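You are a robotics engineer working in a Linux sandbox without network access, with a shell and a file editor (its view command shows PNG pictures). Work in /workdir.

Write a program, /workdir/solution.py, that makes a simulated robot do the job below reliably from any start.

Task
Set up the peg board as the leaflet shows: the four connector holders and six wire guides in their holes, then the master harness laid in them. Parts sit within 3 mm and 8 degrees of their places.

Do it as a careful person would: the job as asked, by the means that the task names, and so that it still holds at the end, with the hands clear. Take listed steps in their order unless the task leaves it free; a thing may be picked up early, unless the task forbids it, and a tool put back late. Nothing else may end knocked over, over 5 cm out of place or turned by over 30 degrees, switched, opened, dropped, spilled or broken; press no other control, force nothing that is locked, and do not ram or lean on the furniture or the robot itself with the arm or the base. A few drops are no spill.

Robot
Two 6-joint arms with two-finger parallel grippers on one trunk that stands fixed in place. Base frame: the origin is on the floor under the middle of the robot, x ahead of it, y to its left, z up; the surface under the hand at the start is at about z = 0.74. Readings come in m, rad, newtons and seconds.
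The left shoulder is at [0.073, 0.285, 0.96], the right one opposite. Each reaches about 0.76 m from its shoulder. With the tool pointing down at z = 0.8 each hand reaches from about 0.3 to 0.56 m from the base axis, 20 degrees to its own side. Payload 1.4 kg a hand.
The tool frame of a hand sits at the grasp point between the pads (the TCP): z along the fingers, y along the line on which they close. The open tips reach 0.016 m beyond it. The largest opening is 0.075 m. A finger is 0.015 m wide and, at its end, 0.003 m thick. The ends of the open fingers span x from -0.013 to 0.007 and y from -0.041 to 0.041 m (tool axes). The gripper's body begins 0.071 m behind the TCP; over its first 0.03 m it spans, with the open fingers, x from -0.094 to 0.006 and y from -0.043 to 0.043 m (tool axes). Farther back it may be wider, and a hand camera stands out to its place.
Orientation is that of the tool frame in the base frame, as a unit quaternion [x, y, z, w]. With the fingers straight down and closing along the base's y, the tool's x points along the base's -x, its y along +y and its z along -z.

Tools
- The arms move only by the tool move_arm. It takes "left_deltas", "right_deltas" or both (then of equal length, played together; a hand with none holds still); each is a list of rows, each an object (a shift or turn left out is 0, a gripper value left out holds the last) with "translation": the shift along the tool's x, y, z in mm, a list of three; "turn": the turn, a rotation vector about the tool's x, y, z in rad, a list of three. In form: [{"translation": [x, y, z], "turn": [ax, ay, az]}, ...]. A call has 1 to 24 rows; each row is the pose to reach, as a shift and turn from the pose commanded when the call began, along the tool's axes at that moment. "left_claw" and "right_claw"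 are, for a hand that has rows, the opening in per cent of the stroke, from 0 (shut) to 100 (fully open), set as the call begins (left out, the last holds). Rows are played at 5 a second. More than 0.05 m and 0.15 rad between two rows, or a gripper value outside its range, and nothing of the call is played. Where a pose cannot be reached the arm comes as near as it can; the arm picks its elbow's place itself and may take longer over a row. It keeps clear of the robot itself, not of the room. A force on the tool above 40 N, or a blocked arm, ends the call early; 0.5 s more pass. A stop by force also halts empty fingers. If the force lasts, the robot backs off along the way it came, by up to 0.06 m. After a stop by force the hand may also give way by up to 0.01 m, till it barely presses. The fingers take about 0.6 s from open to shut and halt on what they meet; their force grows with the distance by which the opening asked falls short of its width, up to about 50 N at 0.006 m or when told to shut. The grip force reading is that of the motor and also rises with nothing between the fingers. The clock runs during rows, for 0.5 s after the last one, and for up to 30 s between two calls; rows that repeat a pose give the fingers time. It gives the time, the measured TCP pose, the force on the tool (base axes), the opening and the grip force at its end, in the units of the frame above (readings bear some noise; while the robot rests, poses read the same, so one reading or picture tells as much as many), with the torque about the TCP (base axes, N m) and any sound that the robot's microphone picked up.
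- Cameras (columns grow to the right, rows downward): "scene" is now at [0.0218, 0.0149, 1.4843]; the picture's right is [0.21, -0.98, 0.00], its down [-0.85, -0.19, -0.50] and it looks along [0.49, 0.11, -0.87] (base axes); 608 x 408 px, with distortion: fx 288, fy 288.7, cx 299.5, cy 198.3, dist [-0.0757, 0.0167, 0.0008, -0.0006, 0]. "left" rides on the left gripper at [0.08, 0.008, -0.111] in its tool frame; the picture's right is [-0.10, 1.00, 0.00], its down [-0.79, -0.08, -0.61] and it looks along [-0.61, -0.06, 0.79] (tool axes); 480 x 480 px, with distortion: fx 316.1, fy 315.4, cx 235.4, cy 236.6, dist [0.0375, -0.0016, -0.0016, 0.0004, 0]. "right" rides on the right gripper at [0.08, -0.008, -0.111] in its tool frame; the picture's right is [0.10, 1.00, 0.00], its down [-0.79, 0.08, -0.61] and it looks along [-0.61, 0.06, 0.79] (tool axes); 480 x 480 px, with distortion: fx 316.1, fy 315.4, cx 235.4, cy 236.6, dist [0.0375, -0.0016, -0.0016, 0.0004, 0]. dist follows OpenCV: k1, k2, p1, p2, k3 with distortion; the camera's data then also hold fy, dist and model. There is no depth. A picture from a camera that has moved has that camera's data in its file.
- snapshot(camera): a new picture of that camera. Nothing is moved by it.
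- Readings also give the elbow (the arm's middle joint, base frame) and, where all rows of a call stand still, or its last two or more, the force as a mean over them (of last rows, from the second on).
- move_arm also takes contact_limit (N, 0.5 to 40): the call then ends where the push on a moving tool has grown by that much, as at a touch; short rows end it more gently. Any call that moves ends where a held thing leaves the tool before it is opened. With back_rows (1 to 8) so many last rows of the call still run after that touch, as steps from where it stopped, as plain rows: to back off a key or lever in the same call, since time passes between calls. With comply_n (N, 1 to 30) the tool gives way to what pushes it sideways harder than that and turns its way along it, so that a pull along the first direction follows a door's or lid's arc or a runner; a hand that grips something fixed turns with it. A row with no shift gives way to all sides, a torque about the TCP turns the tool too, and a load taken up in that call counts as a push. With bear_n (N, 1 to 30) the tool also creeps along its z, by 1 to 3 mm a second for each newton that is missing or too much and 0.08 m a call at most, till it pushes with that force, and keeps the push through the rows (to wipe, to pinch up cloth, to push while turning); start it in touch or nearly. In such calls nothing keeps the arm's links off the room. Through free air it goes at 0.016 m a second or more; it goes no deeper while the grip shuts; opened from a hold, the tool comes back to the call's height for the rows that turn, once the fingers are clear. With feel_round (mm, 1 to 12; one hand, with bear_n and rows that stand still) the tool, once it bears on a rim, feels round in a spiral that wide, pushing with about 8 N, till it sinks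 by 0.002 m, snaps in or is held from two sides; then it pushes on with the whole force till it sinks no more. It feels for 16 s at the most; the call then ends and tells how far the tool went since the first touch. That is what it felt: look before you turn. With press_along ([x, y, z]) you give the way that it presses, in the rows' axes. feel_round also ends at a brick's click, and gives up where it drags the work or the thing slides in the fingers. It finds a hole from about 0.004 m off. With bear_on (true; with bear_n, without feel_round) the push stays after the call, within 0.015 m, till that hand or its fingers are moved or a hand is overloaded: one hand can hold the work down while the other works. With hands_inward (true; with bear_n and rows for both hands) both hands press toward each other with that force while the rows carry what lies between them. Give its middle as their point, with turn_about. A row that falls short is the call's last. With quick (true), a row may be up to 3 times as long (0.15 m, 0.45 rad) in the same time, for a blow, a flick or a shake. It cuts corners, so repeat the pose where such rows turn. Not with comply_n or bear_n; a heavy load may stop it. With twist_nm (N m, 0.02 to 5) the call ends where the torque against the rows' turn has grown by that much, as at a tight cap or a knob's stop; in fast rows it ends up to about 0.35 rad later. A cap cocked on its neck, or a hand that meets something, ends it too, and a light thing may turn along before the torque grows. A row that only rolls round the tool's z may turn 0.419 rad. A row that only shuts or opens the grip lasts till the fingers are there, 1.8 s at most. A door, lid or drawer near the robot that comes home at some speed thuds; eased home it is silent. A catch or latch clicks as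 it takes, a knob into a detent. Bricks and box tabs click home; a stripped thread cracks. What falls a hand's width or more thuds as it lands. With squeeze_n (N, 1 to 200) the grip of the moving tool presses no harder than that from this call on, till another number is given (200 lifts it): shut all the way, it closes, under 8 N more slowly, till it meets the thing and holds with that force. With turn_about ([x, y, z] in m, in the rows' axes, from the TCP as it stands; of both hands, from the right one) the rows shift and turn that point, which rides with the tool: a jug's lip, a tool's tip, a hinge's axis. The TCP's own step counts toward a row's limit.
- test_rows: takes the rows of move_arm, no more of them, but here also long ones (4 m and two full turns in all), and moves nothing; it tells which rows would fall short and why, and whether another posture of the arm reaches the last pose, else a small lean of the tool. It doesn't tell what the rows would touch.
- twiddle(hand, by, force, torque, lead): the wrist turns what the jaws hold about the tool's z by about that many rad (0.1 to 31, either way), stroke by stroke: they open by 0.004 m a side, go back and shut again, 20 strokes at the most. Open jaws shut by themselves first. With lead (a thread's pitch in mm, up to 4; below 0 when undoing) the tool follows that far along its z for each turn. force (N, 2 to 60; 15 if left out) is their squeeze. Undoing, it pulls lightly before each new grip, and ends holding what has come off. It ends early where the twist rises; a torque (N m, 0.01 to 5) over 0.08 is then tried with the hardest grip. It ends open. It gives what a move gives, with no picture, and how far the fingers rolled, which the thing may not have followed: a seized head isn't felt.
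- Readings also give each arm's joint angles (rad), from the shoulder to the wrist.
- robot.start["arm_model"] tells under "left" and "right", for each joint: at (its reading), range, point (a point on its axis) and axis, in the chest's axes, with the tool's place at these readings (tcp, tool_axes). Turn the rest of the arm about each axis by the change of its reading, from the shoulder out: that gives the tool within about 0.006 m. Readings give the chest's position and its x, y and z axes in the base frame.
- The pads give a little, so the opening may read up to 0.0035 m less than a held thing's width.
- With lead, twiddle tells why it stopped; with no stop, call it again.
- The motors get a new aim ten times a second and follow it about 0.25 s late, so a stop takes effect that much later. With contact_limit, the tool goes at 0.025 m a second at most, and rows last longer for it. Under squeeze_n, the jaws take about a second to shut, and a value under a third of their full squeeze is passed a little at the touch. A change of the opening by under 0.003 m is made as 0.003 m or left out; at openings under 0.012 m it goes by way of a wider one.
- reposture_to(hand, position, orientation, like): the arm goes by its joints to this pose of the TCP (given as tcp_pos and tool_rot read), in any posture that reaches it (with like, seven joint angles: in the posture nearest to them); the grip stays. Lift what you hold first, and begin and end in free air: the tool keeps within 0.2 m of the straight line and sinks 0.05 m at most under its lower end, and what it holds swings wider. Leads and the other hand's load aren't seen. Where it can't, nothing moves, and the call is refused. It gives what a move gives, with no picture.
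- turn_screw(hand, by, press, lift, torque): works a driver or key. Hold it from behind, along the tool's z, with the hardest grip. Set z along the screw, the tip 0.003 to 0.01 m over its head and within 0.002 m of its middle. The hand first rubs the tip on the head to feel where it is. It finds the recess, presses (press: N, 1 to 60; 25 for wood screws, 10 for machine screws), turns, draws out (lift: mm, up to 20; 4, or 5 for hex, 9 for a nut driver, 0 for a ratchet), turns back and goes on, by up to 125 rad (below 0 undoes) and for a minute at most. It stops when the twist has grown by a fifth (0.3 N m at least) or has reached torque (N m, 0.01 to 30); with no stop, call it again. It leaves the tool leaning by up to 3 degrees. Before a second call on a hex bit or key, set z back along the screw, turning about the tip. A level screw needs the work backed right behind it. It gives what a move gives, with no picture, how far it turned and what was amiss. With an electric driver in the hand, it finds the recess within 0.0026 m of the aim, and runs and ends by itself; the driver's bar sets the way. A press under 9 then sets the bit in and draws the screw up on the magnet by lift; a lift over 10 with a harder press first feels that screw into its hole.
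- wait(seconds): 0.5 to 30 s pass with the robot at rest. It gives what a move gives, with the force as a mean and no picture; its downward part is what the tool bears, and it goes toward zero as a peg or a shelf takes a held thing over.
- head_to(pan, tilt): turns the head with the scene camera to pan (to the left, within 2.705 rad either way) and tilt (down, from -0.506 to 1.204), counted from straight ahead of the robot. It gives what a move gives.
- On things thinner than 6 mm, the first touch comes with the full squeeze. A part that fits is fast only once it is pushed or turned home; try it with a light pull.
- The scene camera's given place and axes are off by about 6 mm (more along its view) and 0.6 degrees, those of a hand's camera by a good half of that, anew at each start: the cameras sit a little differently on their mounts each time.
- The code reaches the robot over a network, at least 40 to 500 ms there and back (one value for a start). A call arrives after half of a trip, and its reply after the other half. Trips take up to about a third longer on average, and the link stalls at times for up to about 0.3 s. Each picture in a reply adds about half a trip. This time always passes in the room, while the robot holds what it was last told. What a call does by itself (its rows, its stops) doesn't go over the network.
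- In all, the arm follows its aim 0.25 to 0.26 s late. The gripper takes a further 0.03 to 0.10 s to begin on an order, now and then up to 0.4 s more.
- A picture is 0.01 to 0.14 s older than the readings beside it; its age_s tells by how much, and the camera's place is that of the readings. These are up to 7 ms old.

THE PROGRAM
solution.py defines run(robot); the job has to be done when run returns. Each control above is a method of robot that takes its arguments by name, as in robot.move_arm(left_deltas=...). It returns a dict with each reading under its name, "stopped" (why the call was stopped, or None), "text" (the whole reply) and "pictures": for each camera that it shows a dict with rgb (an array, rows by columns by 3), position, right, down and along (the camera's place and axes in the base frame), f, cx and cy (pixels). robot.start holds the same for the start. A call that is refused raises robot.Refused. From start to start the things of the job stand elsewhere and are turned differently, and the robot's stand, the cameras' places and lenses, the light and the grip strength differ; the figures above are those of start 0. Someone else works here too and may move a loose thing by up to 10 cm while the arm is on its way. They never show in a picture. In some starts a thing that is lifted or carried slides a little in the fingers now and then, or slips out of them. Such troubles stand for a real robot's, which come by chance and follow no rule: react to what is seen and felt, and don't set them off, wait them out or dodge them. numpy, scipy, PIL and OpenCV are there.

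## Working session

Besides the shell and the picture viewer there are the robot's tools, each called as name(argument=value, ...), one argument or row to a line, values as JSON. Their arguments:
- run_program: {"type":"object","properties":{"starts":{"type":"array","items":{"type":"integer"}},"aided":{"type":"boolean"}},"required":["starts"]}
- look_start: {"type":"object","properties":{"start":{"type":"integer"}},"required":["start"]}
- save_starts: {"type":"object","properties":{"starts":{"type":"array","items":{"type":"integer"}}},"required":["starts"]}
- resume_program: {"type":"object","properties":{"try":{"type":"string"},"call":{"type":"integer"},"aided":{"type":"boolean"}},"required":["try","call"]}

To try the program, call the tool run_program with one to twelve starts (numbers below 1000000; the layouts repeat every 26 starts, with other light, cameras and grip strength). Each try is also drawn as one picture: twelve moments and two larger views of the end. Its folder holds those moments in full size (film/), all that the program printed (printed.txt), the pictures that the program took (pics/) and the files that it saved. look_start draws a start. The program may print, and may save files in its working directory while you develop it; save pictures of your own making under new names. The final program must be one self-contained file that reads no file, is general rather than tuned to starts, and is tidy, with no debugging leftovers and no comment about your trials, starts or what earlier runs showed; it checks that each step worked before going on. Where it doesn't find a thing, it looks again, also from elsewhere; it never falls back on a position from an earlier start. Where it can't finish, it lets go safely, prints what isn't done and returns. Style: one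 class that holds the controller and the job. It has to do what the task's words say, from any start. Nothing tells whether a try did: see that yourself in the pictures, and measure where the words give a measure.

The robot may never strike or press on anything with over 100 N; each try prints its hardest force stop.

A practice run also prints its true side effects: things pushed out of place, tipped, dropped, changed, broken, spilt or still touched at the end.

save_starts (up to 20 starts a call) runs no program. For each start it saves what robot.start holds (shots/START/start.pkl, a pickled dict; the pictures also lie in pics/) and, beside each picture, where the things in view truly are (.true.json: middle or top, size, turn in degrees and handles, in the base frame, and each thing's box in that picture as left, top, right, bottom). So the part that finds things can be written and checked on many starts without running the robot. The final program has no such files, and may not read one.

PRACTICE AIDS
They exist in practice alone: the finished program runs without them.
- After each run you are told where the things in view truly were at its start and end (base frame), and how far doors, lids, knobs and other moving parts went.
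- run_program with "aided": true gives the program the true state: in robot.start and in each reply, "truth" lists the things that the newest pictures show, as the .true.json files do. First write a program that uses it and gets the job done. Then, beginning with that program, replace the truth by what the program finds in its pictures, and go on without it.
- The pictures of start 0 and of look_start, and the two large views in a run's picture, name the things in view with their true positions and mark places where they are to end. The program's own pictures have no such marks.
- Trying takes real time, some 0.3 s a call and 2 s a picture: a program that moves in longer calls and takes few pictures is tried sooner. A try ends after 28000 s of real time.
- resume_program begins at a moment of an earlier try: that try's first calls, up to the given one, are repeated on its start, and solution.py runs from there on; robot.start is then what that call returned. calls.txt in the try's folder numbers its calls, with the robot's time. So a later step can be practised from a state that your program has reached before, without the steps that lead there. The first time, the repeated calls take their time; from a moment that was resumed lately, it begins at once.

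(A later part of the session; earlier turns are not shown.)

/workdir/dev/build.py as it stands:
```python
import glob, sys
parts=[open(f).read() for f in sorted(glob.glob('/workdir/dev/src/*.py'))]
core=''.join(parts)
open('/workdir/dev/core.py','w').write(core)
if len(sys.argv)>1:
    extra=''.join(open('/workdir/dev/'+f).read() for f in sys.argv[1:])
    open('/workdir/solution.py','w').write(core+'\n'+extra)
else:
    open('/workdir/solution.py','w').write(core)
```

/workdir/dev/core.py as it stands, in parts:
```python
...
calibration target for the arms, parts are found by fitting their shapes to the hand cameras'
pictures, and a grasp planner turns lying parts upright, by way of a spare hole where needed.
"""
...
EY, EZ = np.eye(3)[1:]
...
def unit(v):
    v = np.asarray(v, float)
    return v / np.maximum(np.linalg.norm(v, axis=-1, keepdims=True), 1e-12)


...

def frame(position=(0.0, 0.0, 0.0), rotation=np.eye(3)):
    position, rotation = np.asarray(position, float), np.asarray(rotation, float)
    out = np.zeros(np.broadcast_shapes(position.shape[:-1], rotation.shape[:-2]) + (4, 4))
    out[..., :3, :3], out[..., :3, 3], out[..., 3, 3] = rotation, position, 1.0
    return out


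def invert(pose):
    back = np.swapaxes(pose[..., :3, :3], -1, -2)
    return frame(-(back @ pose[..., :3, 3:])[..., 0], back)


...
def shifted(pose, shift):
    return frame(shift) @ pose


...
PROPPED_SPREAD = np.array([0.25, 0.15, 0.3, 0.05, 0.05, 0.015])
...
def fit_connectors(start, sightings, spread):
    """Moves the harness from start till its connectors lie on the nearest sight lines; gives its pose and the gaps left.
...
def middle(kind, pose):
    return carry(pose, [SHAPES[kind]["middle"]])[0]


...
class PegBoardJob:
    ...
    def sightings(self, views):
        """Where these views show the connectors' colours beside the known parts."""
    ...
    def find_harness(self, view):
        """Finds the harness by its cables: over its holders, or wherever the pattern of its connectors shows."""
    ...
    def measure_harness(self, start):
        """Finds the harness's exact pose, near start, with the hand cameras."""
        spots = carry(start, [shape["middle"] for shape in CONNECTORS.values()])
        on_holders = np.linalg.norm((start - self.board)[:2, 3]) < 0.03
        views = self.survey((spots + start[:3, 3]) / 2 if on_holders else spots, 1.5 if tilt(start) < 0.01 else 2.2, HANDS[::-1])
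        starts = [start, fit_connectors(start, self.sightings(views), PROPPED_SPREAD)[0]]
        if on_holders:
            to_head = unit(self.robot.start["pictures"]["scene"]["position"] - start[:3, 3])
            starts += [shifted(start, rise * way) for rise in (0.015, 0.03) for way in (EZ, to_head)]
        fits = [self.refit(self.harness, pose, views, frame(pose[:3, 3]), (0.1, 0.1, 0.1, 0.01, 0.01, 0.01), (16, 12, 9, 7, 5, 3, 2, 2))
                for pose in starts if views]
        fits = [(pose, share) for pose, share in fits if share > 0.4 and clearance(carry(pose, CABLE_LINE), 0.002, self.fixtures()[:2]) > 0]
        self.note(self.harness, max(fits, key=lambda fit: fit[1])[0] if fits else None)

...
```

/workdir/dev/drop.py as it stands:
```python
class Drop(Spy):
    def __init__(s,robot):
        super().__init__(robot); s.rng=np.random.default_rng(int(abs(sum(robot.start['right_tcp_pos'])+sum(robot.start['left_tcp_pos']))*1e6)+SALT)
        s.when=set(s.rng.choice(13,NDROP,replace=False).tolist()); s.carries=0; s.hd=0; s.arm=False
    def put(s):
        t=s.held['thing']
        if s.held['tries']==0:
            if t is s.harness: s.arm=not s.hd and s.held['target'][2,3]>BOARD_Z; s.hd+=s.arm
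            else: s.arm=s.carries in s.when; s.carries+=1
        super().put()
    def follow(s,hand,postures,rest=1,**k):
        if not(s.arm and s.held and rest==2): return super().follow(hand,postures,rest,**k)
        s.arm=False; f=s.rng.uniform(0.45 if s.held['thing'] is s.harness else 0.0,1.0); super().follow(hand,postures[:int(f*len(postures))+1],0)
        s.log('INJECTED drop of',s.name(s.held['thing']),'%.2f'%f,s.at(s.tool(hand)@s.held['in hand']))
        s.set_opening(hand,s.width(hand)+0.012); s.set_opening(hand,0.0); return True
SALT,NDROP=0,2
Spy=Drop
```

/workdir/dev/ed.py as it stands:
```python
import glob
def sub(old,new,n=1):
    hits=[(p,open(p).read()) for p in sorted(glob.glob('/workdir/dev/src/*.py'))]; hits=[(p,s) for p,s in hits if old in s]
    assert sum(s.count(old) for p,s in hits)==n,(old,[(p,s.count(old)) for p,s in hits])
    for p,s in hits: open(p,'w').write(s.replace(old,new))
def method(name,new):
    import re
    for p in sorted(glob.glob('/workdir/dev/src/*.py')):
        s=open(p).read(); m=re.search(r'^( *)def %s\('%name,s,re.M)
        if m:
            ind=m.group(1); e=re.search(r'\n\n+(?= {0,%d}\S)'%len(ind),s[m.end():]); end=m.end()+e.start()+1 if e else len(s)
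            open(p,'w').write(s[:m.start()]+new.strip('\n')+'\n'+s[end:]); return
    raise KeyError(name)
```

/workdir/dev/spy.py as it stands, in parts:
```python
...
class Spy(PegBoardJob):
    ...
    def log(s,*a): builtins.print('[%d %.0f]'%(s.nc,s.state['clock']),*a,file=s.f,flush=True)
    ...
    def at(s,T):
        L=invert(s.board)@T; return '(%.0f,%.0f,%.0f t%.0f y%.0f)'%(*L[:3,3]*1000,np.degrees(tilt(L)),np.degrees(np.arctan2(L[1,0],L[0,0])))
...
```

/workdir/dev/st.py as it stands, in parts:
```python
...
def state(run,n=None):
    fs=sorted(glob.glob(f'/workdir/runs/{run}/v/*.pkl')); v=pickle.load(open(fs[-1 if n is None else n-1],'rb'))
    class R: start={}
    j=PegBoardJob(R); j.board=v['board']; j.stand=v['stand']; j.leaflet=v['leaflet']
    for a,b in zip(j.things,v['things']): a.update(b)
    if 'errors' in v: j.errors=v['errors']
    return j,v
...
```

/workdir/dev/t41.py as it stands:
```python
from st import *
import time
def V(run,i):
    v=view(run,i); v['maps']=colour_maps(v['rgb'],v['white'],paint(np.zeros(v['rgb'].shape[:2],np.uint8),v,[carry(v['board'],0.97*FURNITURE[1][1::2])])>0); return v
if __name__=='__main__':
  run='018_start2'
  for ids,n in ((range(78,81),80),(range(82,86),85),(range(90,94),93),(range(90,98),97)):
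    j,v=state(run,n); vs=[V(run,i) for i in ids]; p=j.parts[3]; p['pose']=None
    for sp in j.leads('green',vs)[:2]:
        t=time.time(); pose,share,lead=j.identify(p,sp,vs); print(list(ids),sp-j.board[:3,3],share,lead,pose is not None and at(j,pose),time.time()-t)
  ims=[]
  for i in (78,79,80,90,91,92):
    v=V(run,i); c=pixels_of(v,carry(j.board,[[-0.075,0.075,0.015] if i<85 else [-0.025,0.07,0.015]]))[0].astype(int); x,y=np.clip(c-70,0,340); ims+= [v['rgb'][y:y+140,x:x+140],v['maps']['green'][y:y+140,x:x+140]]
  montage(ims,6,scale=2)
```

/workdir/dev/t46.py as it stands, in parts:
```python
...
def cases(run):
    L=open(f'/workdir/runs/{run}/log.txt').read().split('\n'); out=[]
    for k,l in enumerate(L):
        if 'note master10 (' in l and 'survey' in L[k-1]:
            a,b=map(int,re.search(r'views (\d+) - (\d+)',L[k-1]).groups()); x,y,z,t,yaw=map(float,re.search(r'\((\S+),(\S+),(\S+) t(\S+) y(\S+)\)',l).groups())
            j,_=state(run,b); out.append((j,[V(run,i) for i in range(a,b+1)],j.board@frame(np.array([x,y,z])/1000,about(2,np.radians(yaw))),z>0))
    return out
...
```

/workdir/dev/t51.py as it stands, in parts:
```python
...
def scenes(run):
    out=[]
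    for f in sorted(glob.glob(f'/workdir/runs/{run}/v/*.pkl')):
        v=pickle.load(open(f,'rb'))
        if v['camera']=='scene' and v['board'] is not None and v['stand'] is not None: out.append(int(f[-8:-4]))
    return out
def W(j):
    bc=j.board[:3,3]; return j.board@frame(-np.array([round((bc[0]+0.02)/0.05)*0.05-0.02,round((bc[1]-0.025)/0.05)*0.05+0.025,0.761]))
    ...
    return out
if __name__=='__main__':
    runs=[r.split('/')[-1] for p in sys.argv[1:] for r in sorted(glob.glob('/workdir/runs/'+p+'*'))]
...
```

```bash
cd /workdir/dev; export OMP_NUM_THREADS=1 OPENBLAS_NUM_THREADS=1
cat > t52.py <<'E'
from t51 import *
def ev(run):
    L=open(f'/workdir/runs/{run}/log.txt').read().split('\n')[:330]; out=[]; sc=scenes(run)
    for k,l in enumerate(L):
        if 'note master10' in l and 'survey' in L[k-1]:
            a,b=map(int,re.search(r'views (\d+) - (\d+)',L[k-1]).groups())
            j,v=state(run,b); vs=[V(run,i) for i in range(a,b+1)]; start=j.harness['pose']
            j.robot.start={'pictures':{'scene':{'position':[0.02,0.01,1.48]}}}
            if a-1 in sc: start=j.find_harness(V(run,a-1))
            if start is None: out.append(run+' none'); continue
            j.survey=lambda *a:vs; fits=[]; rf=j.refit
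            def refit(*a):
                r=rf(*a); fits.append(round(r[1],2)); return r
            j.refit=refit
            x=[x for w in vs for x in w['truth'] if 'harness' in x['name']]
            t=time.time(); j.measure_harness(start); p=j.harness['pose']
            err=lambda p:((middle('harness',invert(W(j))@p)-x[-1]['centre'])*1000).round(1).tolist() if x else None
            out.append('%s v%d-%d start %s -> %s seat %s %s %s true tilt %s %.1fs'%(run,a,b,err(start),p is not None and (at(j,p),err(p)),j.harness['seat'],fits,len(j.sightings(vs)),x and x[-1]['tilt'],time.time()-t))
            if len(out)>4: break
    return out
if __name__=='__main__':
    runs=[r.split('/')[-1] for p in sys.argv[1:] for r in sorted(glob.glob('/workdir/runs/'+p+'*'))]
    with Pool(2) as P:
        for o in P.imap(ev,runs): print('\n'.join(o).replace('np.float64',''))
E
python3 t52.py 020 019_start1
```

```text
020_start27 v150-154 start [-3.3, -3.1, -0.0] -> ('(92,397,-21 t0 y-111)', [-0.1, 0.2, 0.1]) seat None [(0.83), (0.82)] 11 true tilt 0 0.8s
020_start27 v159-161 start [-7.0, -2.2, 7.9] -> ('(85,121,0 t0 y-100)', [-0.2, 0.0, 0.1]) seat None [(0.85), (0.85)] 5 true tilt 0 1.0s
020_start27 v167-169 start [0.5, -0.0, 0.0] -> ('(-0,-0,14 t0 y-90)', [0.3, -0.5, 0.4]) seat 10 [(0.87), (0.54), (0.7), (0.87), (0.1), (0.06)] 3 true tilt 0 2.3s
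020_start29 v141-144 start [-4.7, -3.1, -0.0] -> ('(59,394,-21 t0 y106)', [-0.5, -0.1, 0.1]) seat None [(0.68), (0.68)] 7 true tilt 0 0.6s
020_start29 v150-154 start [0.0, 0.0, 0.0] -> ('(-1,361,-21 t0 y-120)', [-0.2, -0.1, 0.2]) seat None [(0.84), (0.84)] 11 true tilt 0 0.8s
020_start29 v159-161 start [-1.5, 1.0, 0.0] -> ('(-2,-0,14 t0 y-90)', [0.1, 0.5, 0.3]) seat None [(0.89), (0.89), (0.87), (0.85), (0.05), (0.31)] 0 true tilt 0 2.2s
020_start29 v167-169 start [0.5, -1.0, 0.0] -> ('(0,2,15 t0 y-90)', [0.5, 0.5, 0.5]) seat 10 [(0.85), (0.85), (0.7), (0.82), (0.04), (0.22)] 1 true tilt 0 2.3s
020_start30 v141-144 start [-5.8, -4.5, -0.0] -> ('(19,389,-20 t0 y132)', [-0.3, 1.0, 0.7]) seat None [(0.86), (0.86)] 8 true tilt 0 0.7s
020_start30 v149-151 start [-2.6, -2.3, -2.1] -> ('(58,154,21 t19 y2)', [-0.2, 0.6, -0.1]) seat None [(0.68), (0.69)] 2 true tilt 19 0.9s
020_start30 v153-154 start [-3.4, -2.0, -2.7] -> ('(46,156,23 t19 y-1)', [-12.8, 2.2, 1.9]) seat None [(0.81), (0.81)] 1 true tilt 19 0.6s
020_start30 v156-157 start [-4.6, -2.0, -0.2] -> ('(58,154,20 t21 y2)', [-0.2, 0.4, -1.1]) seat None [(0.73), (0.24)] 1 true tilt 19 0.6s
020_start30 v159-160 start [-2.9, -2.4, -3.7] -> ('(69,160,16 t22 y1)', [10.3, 7.1, -4.7]) seat None [(0.76), (0.75)] 1 true tilt 19 0.6s

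020_start33 v159-163 start [-4.2, -5.3, -0.0] -> ('(58,430,-20 t0 y-161)', [-0.1, 0.3, 1.1]) seat None [(0.84), (0.83)] 11 true tilt 0 0.7s
020_start33 v169-172 start [0.0, 0.0, 0.0] -> ('(2,361,-20 t0 y90)', [0.5, 0.8, 0.6]) seat None [(0.82), (0.82)] 8 true tilt 0 0.6s
020_start33 v177-180 start [-9.4, -6.1, 13.9] -> ('(20,202,-3 t9 y6)', [0.6, 0.5, 0.5]) seat None [(0.73), (0.72)] 8 true tilt 9 1.2s
020_start33 v186-188 start [1.5, 0.0, 0.0] -> ('(-1,0,14 t0 y-90)', [0.5, 0.1, 0.5]) seat 10 [(0.84), (0.83), (0.4), (0.6), (0.05), (0.06)] 1 true tilt 0 2.3s
020_start34 v145-148 start [-3.8, -4.8, -0.0] -> ('(-8,391,-21 t0 y-40)', [0.6, -0.5, 0.1]) seat None [(0.79), (0.79)] 8 true tilt 0 0.7s
020_start34 v153-156 start [4.5, 1.0, 0.0] -> ('(1,-2,14 t0 y-91)', [1.1, -0.5, -0.1]) seat 10 [(0.82), (0.82), (0.46), (0.78), (0.06), (0.15)] 1 true tilt 0 3.2s
020_start36 v137-141 start [-3.8, -2.6, -0.0] -> ('(16,397,-22 t0 y41)', [0.1, -0.0, -0.8]) seat None [(0.8), (0.8)] 11 true tilt 0 0.8s
020_start36 v146-148 start [3.5, 2.0, 0.0] -> ('(1,-2,14 t0 y-90)', [0.3, -0.2, 0.4]) seat None [(0.74), (0.07), (0.44), (0.72), (0.11), (0.08)] 1 true tilt 0 2.5s
020_start36 v154-156 start [-2.5, 1.0, 0.0] -> ('(3,-0,15 t0 y-90)', [0.2, 0.7, 0.5]) seat None [(0.69), (0.07), (0.37), (0.7), (0.1), (0.08)] 1 true tilt 0 2.5s
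020_start36 v162-164 start [-0.5, 1.0, 0.0] -> ('(1,-1,15 t0 y-90)', [0.6, -0.2, 0.6]) seat 10 [(0.84), (0.84), (0.79), (0.79), (0.11), (0.07)] 3 true tilt 0 2.2s
020_start37 v158-161 start [-7.2, -5.3, -0.0] -> ('(40,369,-20 t0 y113)', [0.0, -0.2, 0.7]) seat None [(0.81), (0.81)] 11 true tilt 0 0.7s
020_start37 v166-167 start [-5.0, -4.4, 4.4] -> ('(63,160,17 t21 y-15)', [3.1, 3.6, -0.7]) seat None [(0.57), (0.17)] 1 true tilt 21 0.6s
020_start37 v169-170 start [-5.0, -4.3, 4.4] -> ('(60,157,19 t20 y-12)', [-0.0, 0.5, 0.8]) seat None [(0.64), (0.63)] 1 true tilt 21 0.6s
020_start37 v172-173 start [-5.0, -4.3, 4.4] -> ('(59,157,19 t21 y-12)', [-0.4, 0.4, 0.7]) seat None [(0.61), (0.18)] 1 true tilt 21 0.6s
020_start37 v175-177 start [-5.9, -4.1, 5.7] -> ('(59,157,19 t21 y-12)', [-0.6, 0.1, 1.0]) seat None [(0.76), (0.76)] 1 true tilt 21 0.8s
020_start40 v151-155 start [-4.6, -3.6, -0.0] -> ('(28,406,-21 t0 y-109)', [-0.3, -0.6, 0.0]) seat None [(0.82), (0.82)] 12 true tilt 0 0.8s
020_start40 v160-161 start [-8.2, -4.6, 9.5] -> ('(81,129,2 t1 y-94)', [0.2, -0.4, 1.6]) seat None [(0.86), (0.86)] 5 true tilt 0 0.6s
020_start40 v167-168 start [0.5, 0.0, 0.0] -> ('(-1,0,14 t0 y-90)', [-0.3, 0.2, 0.5]) seat 10 [(0.82), (0.82), (0.33), (0.47), (0.08), (0.07)] 1 true tilt 0 1.5s
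020_start43 v132-135 start [-4.8, -3.9, -0.0] -> ('(81,342,-21 t0 y-12)', [0.5, 0.9, 0.1]) seat None [(0.83), (0.83)] 9 true tilt 0 0.7s
020_start43 v140-143 start [8.3, 1.1, -21.0] -> ('(63,159,0 t0 y-50)', [-0.1, 0.7, 0.5]) seat None [(0.59), (0.81)] 9 true tilt 0 1.0s
020_start43 v149-151 start [0.5, -0.0, 0.0] -> ('(-0,0,14 t0 y-90)', [0.2, 0.3, 0.4]) seat 10 [(0.87), (0.87), (0.81), (0.83), (0.06), (0.1)] 1 true tilt 0 2.1s
019_start12 v151-155 start [-6.8, -4.1, -0.0] -> ('(52,388,-21 t0 y165)', [-0.4, 1.8, 0.0]) seat None [(0.85), (0.85)] 12 true tilt 0 0.8s
019_start12 v161-164 start [-1.0, 1.0, 0.0] -> ('(3,360,-21 t0 y90)', [0.6, 0.9, 0.2]) seat None [(0.81), (0.81)] 9 true tilt 0 0.6s
019_start12 v170-172 start [-0.5, 2.0, 0.0] -> ('(1,-2,14 t0 y-90)', [0.7, 0.2, 0.4]) seat 10 [(0.77), (0.77), (0.73), (0.76), (0.06), (0.09)] 2 true tilt 0 2.1s
019_start13 v145-149 start [-3.3, -3.8, -0.0] -> ('(17,347,-21 t0 y179)', [0.4, 0.5, 0.2]) seat None [(0.88), (0.88)] 9 true tilt 0 0.8s
019_start13 v155-158 start [1.0, 0.0, 0.0] -> ('(1,361,-21 t0 y90)', [0.2, 1.0, 0.3]) seat None [(0.82), (0.82)] 8 true tilt 0 0.6s
019_start13 v164-166 start [-0.5, -1.0, 0.0] -> ('(1,1,14 t0 y-89)', [0.1, -0.4, 0.3]) seat 10 [(0.74), (0.74), (0.42), (0.72), (0.1), (0.17)] 1 true tilt 0 2.3s
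019_start14 v124-128 start [-2.1, -3.6, -0.0] -> ('(28,407,-20 t0 y-109)', [0.6, 0.2, 0.8]) seat None [(0.83), (0.83)] 11 true tilt 0 0.7s
019_start14 v134-136 start [-1.5, -2.0, 0.0] -> ('(2,2,14 t0 y-90)', [0.6, 0.2, -0.2]) seat None [(0.78), (0.78), (0.2), (0.35), (0.06), (0.13)] 1 true tilt 0 2.1s
019_start14 v142-144 start [0.5, 0.0, 0.0] -> ('(0,0,14 t1 y-90)', [0.8, 0.5, -0.2]) seat 10 [(0.66), (0.67), (0.41), (0.43), (0.13), (0.09)] 1 true tilt 0 2.1s
019_start15 v158-162 start [-4.0, -2.7, -0.0] -> ('(84,402,-21 t0 y-169)', [-0.1, 0.7, -0.1]) seat None [(0.81), (0.81)] 12 true tilt 0 0.8s
019_start15 v168-171 start [-0.0, 1.0, 0.0] -> ('(3,360,-21 t0 y90)', [1.2, 1.4, 0.0]) seat None [(0.8), (0.8)] 9 true tilt 0 0.7s
019_start15 v177-179 start [0.5, -0.0, 0.0] -> ('(-1,-0,14 t0 y-90)', [-0.2, -0.3, 0.4]) seat 10 [(0.77), (0.77), (0.34), (0.72), (0.06), (0.2)] 1 true tilt 0 2.3s
019_start16 v157-160 start [-5.1, -3.5, -0.0] -> ('(8,403,-21 t0 y134)', [0.7, 1.0, 0.3]) seat None [(0.78), (0.79)] 7 true tilt 0 0.6s
019_start16 v166-170 start [0.0, -0.0, 0.0] -> ('(2,361,-20 t0 y90)', [0.5, 0.9, 0.7]) seat None [(0.81), (0.81)] 13 true tilt 0 0.8s
019_start16 v176-178 start [-0.5, 1.0, 0.0] -> ('(1,-1,14 t0 y-90)', [0.1, 0.1, 0.4]) seat 10 [(0.91), (0.91), (0.27), (0.88), (0.04), (0.24)] 0 true tilt 0 2.1s
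019_start17 v129-132 start [-1.7, -2.7, -0.0] -> ('(81,342,-20 t0 y-12)', [0.0, 0.3, 0.6]) seat None [(0.81), (0.81)] 8 true tilt 0 0.7s
019_start17 v138-140 start [0.5, -2.0, 0.0] -> ('(0,2,13 t1 y-90)', [0.9, -0.1, -0.9]) seat 10 [(0.74), (0.06), (0.42), (0.71), (0.05), (0.11)] 1 true tilt 0 2.4s
019_start17 v146-147 start [0.5, 0.0, 0.0] -> ('(1,-0,14 t0 y-91)', [1.1, -0.0, 0.0]) seat 10 [(0.75), (0.75), (0.46), (0.28), (0.06), (0.06)] 1 true tilt 0 1.4s
019_start18 v114-117 start [-4.5, -1.5, -0.0] -> ('(-44,348,-20 t0 y63)', [-0.3, 0.2, 0.7]) seat None [(0.83), (0.83)] 8 true tilt 0 0.6s
019_start18 v121-124 start [-2.5, -1.7, 0.0] -> ('(-51,339,-21 t0 y67)', [0.5, 1.0, 0.4]) seat None [(0.83), (0.83)] 8 true tilt 0 0.6s
019_start18 v130-132 start [0.5, 2.0, 0.0] -> ('(-0,-2,14 t0 y-90)', [0.1, -0.3, 0.2]) seat 10 [(0.9), (0.1), (0.85), (0.86), (0.05), (0.63)] 1 true tilt 0 2.5s
019_start18 v138-140 start [-0.5, -0.0, 0.0] -> ('(0,0,14 t0 y-90)', [-0.0, 0.3, 0.4]) seat 10 [(0.87), (0.87), (0.8), (0.85), (0.04), (0.27)] 1 true tilt 0 2.4s
019_start19 v159-163 start [-3.6, -3.2, -0.0] -> ('(34,429,-21 t0 y-25)', [0.6, 1.2, -0.2]) seat None [(0.76), (0.76)] 11 true tilt 0 0.7s
019_start19 v169-171 start [-0.5, 1.0, 0.0] -> ('(1,-1,14 t0 y-90)', [0.0, -0.3, 0.3]) seat 10 [(0.87), (0.87), (0.84), (0.85), (0.3), (0.11)] 3 true tilt 0 2.3s
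```

```bash
cd /workdir/dev; export OMP_NUM_THREADS=1 OPENBLAS_NUM_THREADS=1
python3 - <<'E'
from ed import *
sub('''        starts = [start, fit_connectors(start, self.sightings(views), PROPPED_SPREAD)[0]]
        if on_holders:
            to_head = unit(self.robot.start["pictures"]["scene"]["position"] - start[:3, 3])
            starts += [shifted(start, rise * way) for rise in (0.015, 0.03) for way in (EZ, to_head)]
''','''        if on_holders:
            to_head = unit(self.robot.start["pictures"]["scene"]["position"] - start[:3, 3])
            starts = [start] + [shifted(start, rise * way) for rise in (0.015, 0.03) for way in (EZ, to_head)]
        else:
            starts = [start, fit_connectors(start, self.sightings(views), PROPPED_SPREAD)[0]]
''')
s=open('drop.py').read()
s=s.replace("s.arm=not s.hd and","s.arm=s.hd<HDROP and").replace("SALT,NDROP=0,2","SALT,NDROP,HDROP=0,0,3\nMOST_SECONDS=2600").replace("0.45 if s.held['thing'] is s.harness else 0.0,1.0","0.4 if s.held['thing'] is s.harness else 0.0,0.85 if s.held['thing'] is s.harness else 1.0")
open('drop.py','w').write(s)
E
python3 build.py spy.py drop.py; python3 lint.py | grep -E "undefined|globals"; tail -8 drop.py | cut -c1-200; python3 -c "import core"
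```

```text
unused globals ['filling', 'run', 'spins']
undefined attrs set() unused attrs {'run', '__init__'}
    def follow(s,hand,postures,rest=1,**k):
        if not(s.arm and s.held and rest==2): return super().follow(hand,postures,rest,**k)
        s.arm=False; f=s.rng.uniform(0.4 if s.held['thing'] is s.harness else 0.0,0.85 if s.held['thing'] is s.harness else 1.0); super().follow(hand,postures[:int(f*len(postures))+1],0)
        s.log('INJECTED drop of',s.name(s.held['thing']),'%.2f'%f,s.at(s.tool(hand)@s.held['in hand']))
        s.set_opening(hand,s.width(hand)+0.012); s.set_opening(hand,0.0); return True
SALT,NDROP,HDROP=0,0,3
MOST_SECONDS=2600
Spy=Drop
```

run_program(
  starts=[28,32,35,38,39,41,42,44,45,52,53,56],
  aided=true,
)

```text
start 28: the program ran to its end; ended at 1168 s after 640 calls; force stops 0; side effects: none; picture: runs/021_start28/film.png
truly, at the start (base frame, m): wire guide middle [0.611, -0.243, 0.768], turned -105.0 degrees; wire guide middle [0.455, -0.28, 0.768], turned -125.0 degrees; wire guide middle [0.635, -0.153, 0.768], turned 99.0 degrees; wire guide middle [0.459, -0.543, 0.768], turned -85.0 degrees; wire guide middle [0.427, -0.563, 0.754], turned -159.0 degrees; wire guide middle [0.582, -0.515, 0.768], turned 18.0 degrees; connector holder middle [0.396, -0.489, 0.758], turned -92.0 degrees; connector holder middle [0.612, -0.073, 0.761], turned -135.0 degrees; connector holder middle [0.612, -0.386, 0.761], turned -26.0 degrees; connector holder middle [0.253, -0.251, 0.758], turned -172.0 degrees; master harness middle [0.439, 0.288, 0.748], turned 97.0 degrees; peg stand middle [0.435, -0.38, 0.75], turned -90.0 degrees; parts bin middle [0.34, 0.675, 0.777], turned -178.0 degrees
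truly, at the end (base frame, m): wire guide middle [0.33, -0.175, 0.775], turned 89.0 degrees; wire guide middle [0.43, -0.075, 0.775], turned -90.0 degrees; wire guide middle [0.48, -0.025, 0.775], turned 180.0 degrees; wire guide middle [0.43, -0.175, 0.775], turned -90.0 degrees; wire guide middle [0.38, -0.125, 0.775], turned 0.0 degrees; wire guide middle [0.43, 0.025, 0.775], turned 90.0 degrees; connector holder middle [0.43, 0.077, 0.768], turned -91.0 degrees; connector holder middle [0.532, -0.025, 0.768], turned 180.0 degrees; connector holder middle [0.43, -0.227, 0.768], turned 90.0 degrees; connector holder middle [0.33, -0.227, 0.768], turned 90.0 degrees; master harness middle [0.432, -0.074, 0.783], turned -91.0 degrees; parts bin middle [0.34, 0.675, 0.777], turned -178.0 degrees; wire spool middle [0.32, -0.785, 0.77], turned 0.0 degrees; peg stand middle [0.435, -0.38, 0.75], turned -90.0 degrees
Setback: the left arm was stopped on its way
Setback: the right arm was stopped on its way
Setback: the right arm was stopped on its way
The peg board is set up and the harness is laid in.

start 32: the program ran to its end; ended at 1444 s after 764 calls; force stops 0; side effects: none; picture: runs/021_start32/film.png
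truly, at the start (base frame, m): wire guide middle [0.33, -0.396, 0.768], turned 67.0 degrees; wire guide middle [0.388, -0.395, 0.768], turned 35.0 degrees; wire guide middle [0.56, -0.423, 0.768], turned -105.0 degrees; wire guide middle [0.655, -0.046, 0.768], turned 174.0 degrees; wire guide middle [0.619, -0.123, 0.748], turned 123.0 degrees; wire guide middle [0.634, 0.101, 0.768], turned 25.0 degrees; connector holder middle [0.36, -0.178, 0.757], turned 2.0 degrees; connector holder middle [0.713, -0.328, 0.761], turned 27.0 degrees; connector holder middle [0.64, -0.428, 0.761], turned -90.0 degrees; connector holder middle [0.623, -0.177, 0.761], turned 38.0 degrees; master harness middle [0.461, 0.468, 0.748], turned -63.0 degrees; wire spool middle [0.32, -0.685, 0.77], turned 0.0 degrees; peg stand middle [0.435, -0.28, 0.75], turned -90.0 degrees; parts bin middle [0.34, 0.775, 0.777], turned -178.0 degrees
truly, at the end (base frame, m): wire guide middle [0.43, -0.075, 0.775], turned 92.0 degrees; wire guide middle [0.33, -0.075, 0.775], turned 90.0 degrees; wire guide middle [0.38, -0.025, 0.775], turned 0.0 degrees; wire guide middle [0.43, 0.125, 0.775], turned -90.0 degrees; wire guide middle [0.43, 0.025, 0.775], turned -90.0 degrees; wire guide middle [0.48, 0.075, 0.775], turned 0.0 degrees; connector holder middle [0.43, 0.177, 0.768], turned -90.0 degrees; connector holder middle [0.532, 0.075, 0.768], turned -180.0 degrees; connector holder middle [0.43, -0.127, 0.768], turned 90.0 degrees; connector holder middle [0.33, -0.127, 0.768], turned 90.0 degrees; master harness middle [0.433, 0.026, 0.783], turned -90.0 degrees; wire spool middle [0.32, -0.685, 0.77], turned 0.0 degrees; parts bin middle [0.34, 0.775, 0.777], turned -178.0 degrees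; peg stand middle [0.435, -0.28, 0.75], turned -90.0 degrees
Setback: the left arm was stopped on its way
Setback: the left arm was stopped on its way
Setback: the right arm was stopped on its way
The peg board is set up and the harness is laid in.

start 35: the program ran to its end; ended at 1065 s after 661 calls; force stops 0; side effects: none; picture: runs/021_start35/film.png
truly, at the start (base frame, m): wire guide middle [0.493, -0.277, 0.768], turned 51.0 degrees; wire guide middle [0.271, -0.203, 0.768], turned 156.0 degrees; wire guide middle [0.611, -0.319, 0.768], turned -7.0 degrees; wire guide middle [0.545, -0.289, 0.768], turned -136.0 degrees; wire guide middle [0.654, -0.266, 0.768], turned -4.0 degrees; wire guide middle [0.71, -0.297, 0.768], turned -173.0 degrees; connector holder middle [0.41, -0.278, 0.761], turned 168.0 degrees; connector holder middle [0.3, -0.286, 0.757], turned 27.0 degrees; connector holder middle [0.647, -0.45, 0.761], turned -90.0 degrees; connector holder middle [0.605, -0.192, 0.761], turned -112.0 degrees; master harness middle [0.393, 0.271, 0.748], turned -103.0 degrees; peg stand middle [0.432, -0.402, 0.75], turned -88.0 degrees
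truly, at the end (base frame, m): wire guide middle [0.43, -0.175, 0.775], turned 90.0 degrees; wire guide middle [0.43, -0.075, 0.775], turned -89.0 degrees; wire guide middle [0.43, 0.025, 0.775], turned 90.0 degrees; wire guide middle [0.33, -0.175, 0.775], turned -90.0 degrees; wire guide middle [0.48, -0.025, 0.775], turned 0.0 degrees; wire guide middle [0.38, -0.125, 0.775], turned 180.0 degrees; connector holder middle [0.43, 0.077, 0.768], turned -90.0 degrees; connector holder middle [0.532, -0.025, 0.768], turned -180.0 degrees; connector holder middle [0.43, -0.227, 0.768], turned 89.0 degrees; connector holder middle [0.33, -0.227, 0.768], turned 90.0 degrees; master harness middle [0.429, -0.074, 0.783], turned -90.0 degrees; parts bin middle [0.34, 0.675, 0.777], turned -178.0 degrees; wire spool middle [0.32, -0.785, 0.77], turned 0.0 degrees; peg stand middle [0.432, -0.402, 0.75], turned -88.0 degrees
Setback: the left arm was stopped on its way
Setback: the right arm was stopped on its way
Setback: the right arm was stopped on its way
The peg board is set up and the harness is laid in.

start 38: the program ran to its end; ended at 1396 s after 791 calls; force stops 0; side effects: none; picture: runs/021_start38/film.png
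truly, at the start (base frame, m): wire guide middle [0.322, -0.258, 0.768], turned -101.0 degrees; wire guide middle [0.686, -0.183, 0.768], turned 108.0 degrees; wire guide middle [0.356, -0.444, 0.768], turned -174.0 degrees; wire guide middle [0.521, -0.232, 0.755], turned -95.0 degrees; wire guide middle [0.308, -0.372, 0.768], turned 86.0 degrees; wire guide middle [0.673, -0.036, 0.754], turned -92.0 degrees; connector holder middle [0.313, -0.191, 0.757], turned 75.0 degrees; connector holder middle [0.417, -0.47, 0.761], turned -146.0 degrees; connector holder middle [0.683, -0.499, 0.761], turned 7.0 degrees; connector holder middle [0.439, -0.229, 0.757], turned -178.0 degrees; master harness middle [0.532, 0.36, 0.748], turned 165.0 degrees; peg stand middle [0.485, -0.33, 0.75], turned -90.0 degrees; wire spool middle [0.37, -0.735, 0.77], turned 0.0 degrees
truly, at the end (base frame, m): wire guide middle [0.38, -0.125, 0.775], turned 90.0 degrees; wire guide middle [0.48, -0.025, 0.775], turned 90.0 degrees; wire guide middle [0.48, -0.125, 0.775], turned -90.0 degrees; wire guide middle [0.48, 0.075, 0.775], turned -90.0 degrees; wire guide middle [0.43, -0.075, 0.775], turned 0.0 degrees; wire guide middle [0.53, 0.025, 0.775], turned -180.0 degrees; connector holder middle [0.48, 0.127, 0.768], turned -89.0 degrees; connector holder middle [0.582, 0.025, 0.768], turned 180.0 degrees; connector holder middle [0.48, -0.177, 0.768], turned 89.0 degrees; connector holder middle [0.38, -0.177, 0.768], turned 90.0 degrees; master harness middle [0.482, -0.023, 0.783], turned -91.0 degrees; wire spool middle [0.37, -0.735, 0.77], turned 0.0 degrees; parts bin middle [0.39, 0.725, 0.777], turned -178.0 degrees
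Setback: the right arm was stopped on its way
Setback: the left arm was stopped on its way
Setback: the left arm was stopped on its way
Setback: the right arm was stopped on its way
The peg board is set up and the harness is laid in.

start 39: the program ran to its end; ended at 1174 s after 748 calls; force stops 0; side effects: none; picture: runs/021_start39/film.png
truly, at the start (base frame, m): wire guide middle [0.609, -0.228, 0.768], turned 142.0 degrees; wire guide middle [0.425, -0.282, 0.755], turned -90.0 degrees; wire guide middle [0.597, -0.073, 0.768], turned -150.0 degrees; wire guide middle [0.645, -0.404, 0.768], turned -5.0 degrees; wire guide middle [0.358, -0.288, 0.768], turned -177.0 degrees; wire guide middle [0.464, -0.498, 0.768], turned -57.0 degrees; connector holder middle [0.375, -0.516, 0.761], turned -156.0 degrees; connector holder middle [0.626, -0.343, 0.758], turned 7.0 degrees; connector holder middle [0.267, -0.226, 0.757], turned 67.0 degrees; connector holder middle [0.313, -0.511, 0.761], turned -69.0 degrees; master harness middle [0.447, 0.27, 0.748], turned 179.0 degrees; peg stand middle [0.435, -0.38, 0.75], turned -90.0 degrees
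truly, at the end (base frame, m): wire guide middle [0.43, 0.025, 0.775], turned -90.0 degrees; wire guide middle [0.38, -0.125, 0.775], turned 2.0 degrees; wire guide middle [0.48, -0.025, 0.775], turned -180.0 degrees; wire guide middle [0.33, -0.175, 0.775], turned 90.0 degrees; wire guide middle [0.43, -0.175, 0.775], turned 90.0 degrees; wire guide middle [0.43, -0.075, 0.775], turned 91.0 degrees; connector holder middle [0.43, 0.077, 0.768], turned -90.0 degrees; connector holder middle [0.532, -0.025, 0.768], turned 177.0 degrees; connector holder middle [0.43, -0.227, 0.768], turned 92.0 degrees; connector holder middle [0.33, -0.227, 0.768], turned 90.0 degrees; master harness middle [0.432, -0.076, 0.783], turned -90.0 degrees; parts bin middle [0.34, 0.675, 0.777], turned -178.0 degrees; wire spool middle [0.32, -0.785, 0.77], turned 0.0 degrees; peg stand middle [0.435, -0.38, 0.75], turned -90.0 degrees
Setback: the left arm was stopped on its way
Setback: the left arm was stopped on its way
Setback: the left arm was stopped on its way
The peg board is set up and the harness is laid in.

start 41: the program ran to its end; ended at 1307 s after 740 calls; force stops 0; side effects: none; picture: runs/021_start41/film.png
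truly, at the start (base frame, m): wire guide middle [0.598, -0.438, 0.768], turned 164.0 degrees; wire guide middle [0.242, -0.26, 0.754], turned 14.0 degrees; wire guide middle [0.57, -0.085, 0.768], turned 152.0 degrees; wire guide middle [0.338, -0.534, 0.768], turned -34.0 degrees; wire guide middle [0.229, -0.495, 0.768], turned -8.0 degrees; wire guide middle [0.286, -0.492, 0.768], turned 87.0 degrees; connector holder middle [0.577, -0.493, 0.761], turned -156.0 degrees; connector holder middle [0.563, -0.167, 0.758], turned -150.0 degrees; connector holder middle [0.543, -0.263, 0.761], turned -121.0 degrees; connector holder middle [0.346, -0.277, 0.758], turned -91.0 degrees; master harness middle [0.464, 0.325, 0.748], turned -169.0 degrees; wire spool middle [0.27, -0.785, 0.77], turned 0.0 degrees; parts bin middle [0.29, 0.675, 0.777], turned -178.0 degrees; peg stand middle [0.385, -0.38, 0.75], turned -90.0 degrees
truly, at the end (base frame, m): wire guide middle [0.38, 0.025, 0.775], turned -90.0 degrees; wire guide middle [0.33, -0.125, 0.775], turned 0.0 degrees; wire guide middle [0.43, -0.025, 0.775], turned 180.0 degrees; wire guide middle [0.28, -0.175, 0.775], turned 90.0 degrees; wire guide middle [0.38, -0.175, 0.775], turned 90.0 degrees; wire guide middle [0.38, -0.075, 0.775], turned -90.0 degrees; connector holder middle [0.38, 0.077, 0.768], turned -90.0 degrees; connector holder middle [0.482, -0.025, 0.768], turned 180.0 degrees; connector holder middle [0.38, -0.227, 0.768], turned 90.0 degrees; connector holder middle [0.28, -0.227, 0.768], turned 90.0 degrees; master harness middle [0.382, -0.075, 0.783], turned -90.0 degrees; parts bin middle [0.29, 0.675, 0.777], turned -178.0 degrees; wire spool middle [0.27, -0.785, 0.77],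 turned 0.0 degrees; peg stand middle [0.385, -0.38, 0.75], turned -90.0 degrees
Setback: the left arm was stopped on its way
Setback: the left arm was stopped on its way
Setback: the left arm was stopped on its way
The peg board is set up and the harness is laid in.

start 42: the program ran to its end; ended at 1304 s after 802 calls; force stops 0; side effects: none; picture: runs/021_start42/film.png
truly, at the start (base frame, m): wire guide middle [0.399, -0.231, 0.755], turned 88.0 degrees; wire guide middle [0.473, -0.459, 0.768], turned 49.0 degrees; wire guide middle [0.262, -0.214, 0.768], turned -56.0 degrees; wire guide middle [0.596, -0.236, 0.754], turned 7.0 degrees; wire guide middle [0.464, -0.235, 0.768], turned -94.0 degrees; wire guide middle [0.505, -0.226, 0.768], turned 168.0 degrees; connector holder middle [0.371, -0.522, 0.761], turned -61.0 degrees; connector holder middle [0.418, -0.455, 0.757], turned -156.0 degrees; connector holder middle [0.597, -0.426, 0.761], turned -66.0 degrees; connector holder middle [0.609, -0.036, 0.757], turned 87.0 degrees; master harness middle [0.436, 0.376, 0.748], turned 134.0 degrees; peg stand middle [0.435, -0.33, 0.75], turned -90.0 degrees
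truly, at the end (base frame, m): wire guide middle [0.43, 0.075, 0.775], turned -90.0 degrees; wire guide middle [0.38, -0.075, 0.775], turned 2.0 degrees; wire guide middle [0.43, -0.025, 0.775], turned 93.0 degrees; wire guide middle [0.48, 0.025, 0.775], turned 0.0 degrees; wire guide middle [0.33, -0.125, 0.775], turned -90.0 degrees; wire guide middle [0.43, -0.125, 0.775], turned -90.0 degrees; connector holder middle [0.43, 0.127, 0.768], turned -92.0 degrees; connector holder middle [0.532, 0.025, 0.768], turned 180.0 degrees; connector holder middle [0.43, -0.177, 0.768], turned 90.0 degrees; connector holder middle [0.33, -0.177, 0.768], turned 90.0 degrees; master harness middle [0.431, -0.028, 0.783], turned -90.0 degrees; parts bin middle [0.34, 0.725, 0.777], turned -178.0 degrees; wire spool middle [0.32, -0.735, 0.77], turned 0.0 degrees; peg stand middle [0.435, -0.33, 0.75], turned -90.0 degrees
Setback: the left arm was stopped on its way
Setback: the left arm was stopped on its way
Setback: the left arm was stopped on its way
The peg board is set up and the harness is laid in.

start 44: the program ran to its end; ended at 1927 s after 947 calls; force stops 0; side effects: none; picture: runs/021_start44/film.png
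truly, at the start (base frame, m): wire guide middle [0.415, -0.332, 0.768], turned -129.0 degrees; wire guide middle [0.53, -0.335, 0.768], turned 75.0 degrees; wire guide middle [0.428, -0.576, 0.768], turned 45.0 degrees; wire guide middle [0.516, -0.588, 0.768], turned 32.0 degrees; wire guide middle [0.35, -0.552, 0.768], turned 17.0 degrees; wire guide middle [0.687, -0.24, 0.768], turned 158.0 degrees; connector holder middle [0.313, -0.25, 0.757], turned 126.0 degrees; connector holder middle [0.714, -0.474, 0.761], turned 74.0 degrees; connector holder middle [0.663, -0.146, 0.761], turned 10.0 degrees; connector holder middle [0.322, -0.3, 0.761], turned 137.0 degrees; master harness middle [0.435, 0.223, 0.748], turned 63.0 degrees; peg stand middle [0.485, -0.43, 0.75], turned -90.0 degrees
truly, at the end (base frame, m): wire guide middle [0.48, -0.125, 0.775], turned -90.0 degrees; wire guide middle [0.48, -0.225, 0.775], turned 90.0 degrees; wire guide middle [0.43, -0.175, 0.775], turned 180.0 degrees; wire guide middle [0.48, -0.025, 0.775], turned 90.0 degrees; wire guide middle [0.38, -0.225, 0.775], turned 90.0 degrees; wire guide middle [0.53, -0.075, 0.775], turned -179.0 degrees; connector holder middle [0.48, 0.027, 0.768], turned -90.0 degrees; connector holder middle [0.582, -0.076, 0.768], turned 180.0 degrees; connector holder middle [0.48, -0.277, 0.768], turned 90.0 degrees; connector holder middle [0.38, -0.277, 0.768], turned 90.0 degrees; master harness middle [0.48, -0.125, 0.783], turned -90.0 degrees; parts bin middle [0.39, 0.625, 0.777], turned -178.0 degrees; peg stand middle [0.485, -0.43, 0.75], turned -90.0 degrees; wire spool middle [0.37, -0.835, 0.77], turned 0.0 degrees
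Setback: the left arm was stopped on its way
Setback: the left arm was stopped on its way
Setback: the left arm cannot reach there
Setback: no way was found for the master harness
Setback: the harness does not go down into its place
Setback: the left arm was stopped on its way
The peg board is set up and the harness is laid in.

start 45: the program ran to its end; ended at 1169 s after 713 calls; force stops 0; side effects: none; picture: runs/021_start45/film.png
truly, at the start (base frame, m): wire guide middle [0.33, -0.556, 0.748], turned -95.0 degrees; wire guide middle [0.545, -0.529, 0.768], turned 91.0 degrees; wire guide middle [0.553, -0.05, 0.768], turned 134.0 degrees; wire guide middle [0.434, -0.33, 0.76], turned -6.0 degrees; wire guide middle [0.603, -0.313, 0.768], turned 94.0 degrees; wire guide middle [0.466, -0.334, 0.755], turned -90.0 degrees; connector holder middle [0.284, -0.324, 0.758], turned -103.0 degrees; connector holder middle [0.503, -0.578, 0.761], turned -26.0 degrees; connector holder middle [0.605, -0.472, 0.761], turned -82.0 degrees; connector holder middle [0.205, -0.233, 0.757], turned -119.0 degrees; master harness middle [0.414, 0.304, 0.748], turned -25.0 degrees; wire spool middle [0.27, -0.835, 0.77], turned 0.0 degrees; peg stand middle [0.385, -0.43, 0.75], turned -90.0 degrees
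truly, at the end (base frame, m): wire guide middle [0.43, -0.075, 0.775], turned 180.0 degrees; wire guide middle [0.38, -0.125, 0.775], turned 90.0 degrees; wire guide middle [0.38, -0.025, 0.775], turned 90.0 degrees; wire guide middle [0.28, -0.225, 0.775], turned -90.0 degrees; wire guide middle [0.38, -0.225, 0.775], turned 90.0 degrees; wire guide middle [0.33, -0.175, 0.775], turned 180.0 degrees; connector holder middle [0.38, 0.027, 0.768], turned -90.0 degrees; connector holder middle [0.482, -0.075, 0.768], turned 180.0 degrees; connector holder middle [0.38, -0.277, 0.768], turned 90.0 degrees; connector holder middle [0.28, -0.277, 0.768], turned 90.0 degrees; master harness middle [0.38, -0.126, 0.783], turned -91.0 degrees; parts bin middle [0.29, 0.625, 0.777], turned -178.0 degrees; peg stand middle [0.385, -0.43, 0.75], turned -90.0 degrees; wire spool middle [0.27, -0.835, 0.77], turned 0.0 degrees
Setback: the left arm was stopped on its way
Setback: the right arm was stopped on its way
The peg board is set up and the harness is laid in.

start 52: the program ran to its end; ended at 1607 s after 847 calls; force stops 0; side effects: none; picture: runs/021_start52/film.png
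truly, at the start (base frame, m): wire guide middle [0.292, -0.44, 0.768], turned -100.0 degrees; wire guide middle [0.416, -0.223, 0.757], turned -90.0 degrees; wire guide middle [0.555, -0.227, 0.768], turned -83.0 degrees; wire guide middle [0.546, -0.11, 0.768], turned 35.0 degrees; wire guide middle [0.617, -0.279, 0.768], turned -51.0 degrees; wire guide middle [0.622, -0.334, 0.768], turned -52.0 degrees; connector holder middle [0.42, -0.449, 0.758], turned -85.0 degrees; connector holder middle [0.564, -0.33, 0.757], turned -64.0 degrees; connector holder middle [0.353, -0.446, 0.758], turned 69.0 degrees; connector holder middle [0.217, -0.207, 0.758], turned -165.0 degrees; master harness middle [0.399, 0.38, 0.748], turned -131.0 degrees; peg stand middle [0.385, -0.33, 0.75], turned -90.0 degrees; parts bin middle [0.29, 0.725, 0.777], turned -178.0 degrees
truly, at the end (base frame, m): wire guide middle [0.38, -0.025, 0.775], turned 90.0 degrees; wire guide middle [0.33, -0.075, 0.775], turned -180.0 degrees; wire guide middle [0.38, -0.125, 0.775], turned 90.0 degrees; wire guide middle [0.38, 0.075, 0.775], turned 90.0 degrees; wire guide middle [0.43, 0.025, 0.775], turned 0.0 degrees; wire guide middle [0.28, -0.125, 0.775], turned 90.0 degrees; connector holder middle [0.38, 0.127, 0.768], turned -90.0 degrees; connector holder middle [0.482, 0.025, 0.768], turned -177.0 degrees; connector holder middle [0.38, -0.177, 0.768], turned 90.0 degrees; connector holder middle [0.28, -0.177, 0.768], turned 90.0 degrees; master harness middle [0.381, -0.025, 0.783], turned -90.0 degrees; wire spool middle [0.27, -0.735, 0.77], turned 0.0 degrees; peg stand middle [0.385, -0.33, 0.75], turned -90.0 degrees
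Setback: the left arm was stopped
Setback: the left arm was stopped on its way
Setback: the left arm was stopped on its way
Setback: the left arm was stopped on its way
The peg board is set up and the harness is laid in.

start 53: the program ran to its end; ended at 1114 s after 672 calls; force stops 0; side effects: none; picture: runs/021_start53/film.png
truly, at the start (base frame, m): wire guide middle [0.443, -0.335, 0.756], turned 90.0 degrees; wire guide middle [0.207, -0.194, 0.768], turned 163.0 degrees; wire guide middle [0.572, -0.269, 0.768], turned 143.0 degrees; wire guide middle [0.249, -0.563, 0.768], turned -99.0 degrees; wire guide middle [0.586, -0.331, 0.768], turned -70.0 degrees; wire guide middle [0.525, -0.328, 0.768], turned 68.0 degrees; connector holder middle [0.323, -0.554, 0.761], turned 5.0 degrees; connector holder middle [0.539, -0.103, 0.757], turned 68.0 degrees; connector holder middle [0.552, -0.175, 0.761], turned 11.0 degrees; connector holder middle [0.287, -0.322, 0.758], turned -99.0 degrees; master harness middle [0.474, 0.271, 0.748], turned -112.0 degrees; peg stand middle [0.385, -0.43, 0.75], turned -90.0 degrees; parts bin middle [0.29, 0.625, 0.777], turned -178.0 degrees
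truly, at the end (base frame, m): wire guide middle [0.33, -0.175, 0.775], turned 0.0 degrees; wire guide middle [0.38, -0.025, 0.775], turned -90.0 degrees; wire guide middle [0.43, -0.075, 0.775], turned 180.0 degrees; wire guide middle [0.38, -0.225, 0.775], turned 89.0 degrees; wire guide middle [0.28, -0.225, 0.775], turned -90.0 degrees; wire guide middle [0.38, -0.125, 0.775], turned 90.0 degrees; connector holder middle [0.38, 0.027, 0.768], turned -89.0 degrees; connector holder middle [0.482, -0.075, 0.768], turned -180.0 degrees; connector holder middle [0.38, -0.277, 0.768], turned 90.0 degrees; connector holder middle [0.28, -0.277, 0.768], turned 90.0 degrees; master harness middle [0.379, -0.126, 0.783], turned -90.0 degrees; parts bin middle [0.29, 0.625, 0.777], turned -178.0 degrees; peg stand middle [0.385, -0.43, 0.75], turned -90.0 degrees; wire spool middle [0.27, -0.835, 0.77], turned 0.0 degrees
Setback: the left arm was stopped on its way
Setback: the right arm was stopped on its way
Setback: the right arm was stopped on its way
The peg board is set up and the harness is laid in.

start 56: the program ran to its end; ended at 1074 s after 574 calls; force stops 0; side effects: none; picture: runs/021_start56/film.png
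truly, at the start (base frame, m): wire guide middle [0.309, -0.462, 0.768], turned -8.0 degrees; wire guide middle [0.232, -0.448, 0.768], turned 21.0 degrees; wire guide middle [0.545, -0.051, 0.768], turned -160.0 degrees; wire guide middle [0.218, -0.234, 0.768], turned 99.0 degrees; wire guide middle [0.39, -0.498, 0.768], turned -164.0 degrees; wire guide middle [0.63, -0.263, 0.768], turned -32.0 degrees; connector holder middle [0.302, -0.227, 0.758], turned -89.0 degrees; connector holder middle [0.506, -0.434, 0.757], turned 9.0 degrees; connector holder middle [0.581, -0.2, 0.761], turned 71.0 degrees; connector holder middle [0.492, -0.225, 0.761], turned 1.0 degrees; master harness middle [0.398, 0.362, 0.748], turned 132.0 degrees; peg stand middle [0.385, -0.33, 0.75], turned -90.0 degrees
truly, at the end (base frame, m): wire guide middle [0.38, -0.025, 0.775], turned 90.0 degrees; wire guide middle [0.28, -0.125, 0.775], turned 90.0 degrees; wire guide middle [0.38, 0.075, 0.775], turned -90.0 degrees; wire guide middle [0.33, -0.075, 0.775], turned 180.0 degrees; wire guide middle [0.38, -0.125, 0.775], turned -90.0 degrees; wire guide middle [0.43, 0.025, 0.775], turned 0.0 degrees; connector holder middle [0.38, 0.127, 0.768], turned -90.0 degrees; connector holder middle [0.482, 0.025, 0.768], turned -180.0 degrees; connector holder middle [0.38, -0.177, 0.768], turned 90.0 degrees; connector holder middle [0.28, -0.177, 0.768], turned 90.0 degrees; master harness middle [0.382, -0.027, 0.783], turned -91.0 degrees; parts bin middle [0.29, 0.725, 0.777], turned -178.0 degrees; wire spool middle [0.27, -0.735, 0.77], turned 0.0 degrees; peg stand middle [0.385, -0.33, 0.75], turned -90.0 degrees
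Setback: the left arm was stopped on its way
Setback: the left arm was stopped on its way
Setback: the right arm was stopped on its way
The peg board is set up and the harness is laid in.
```

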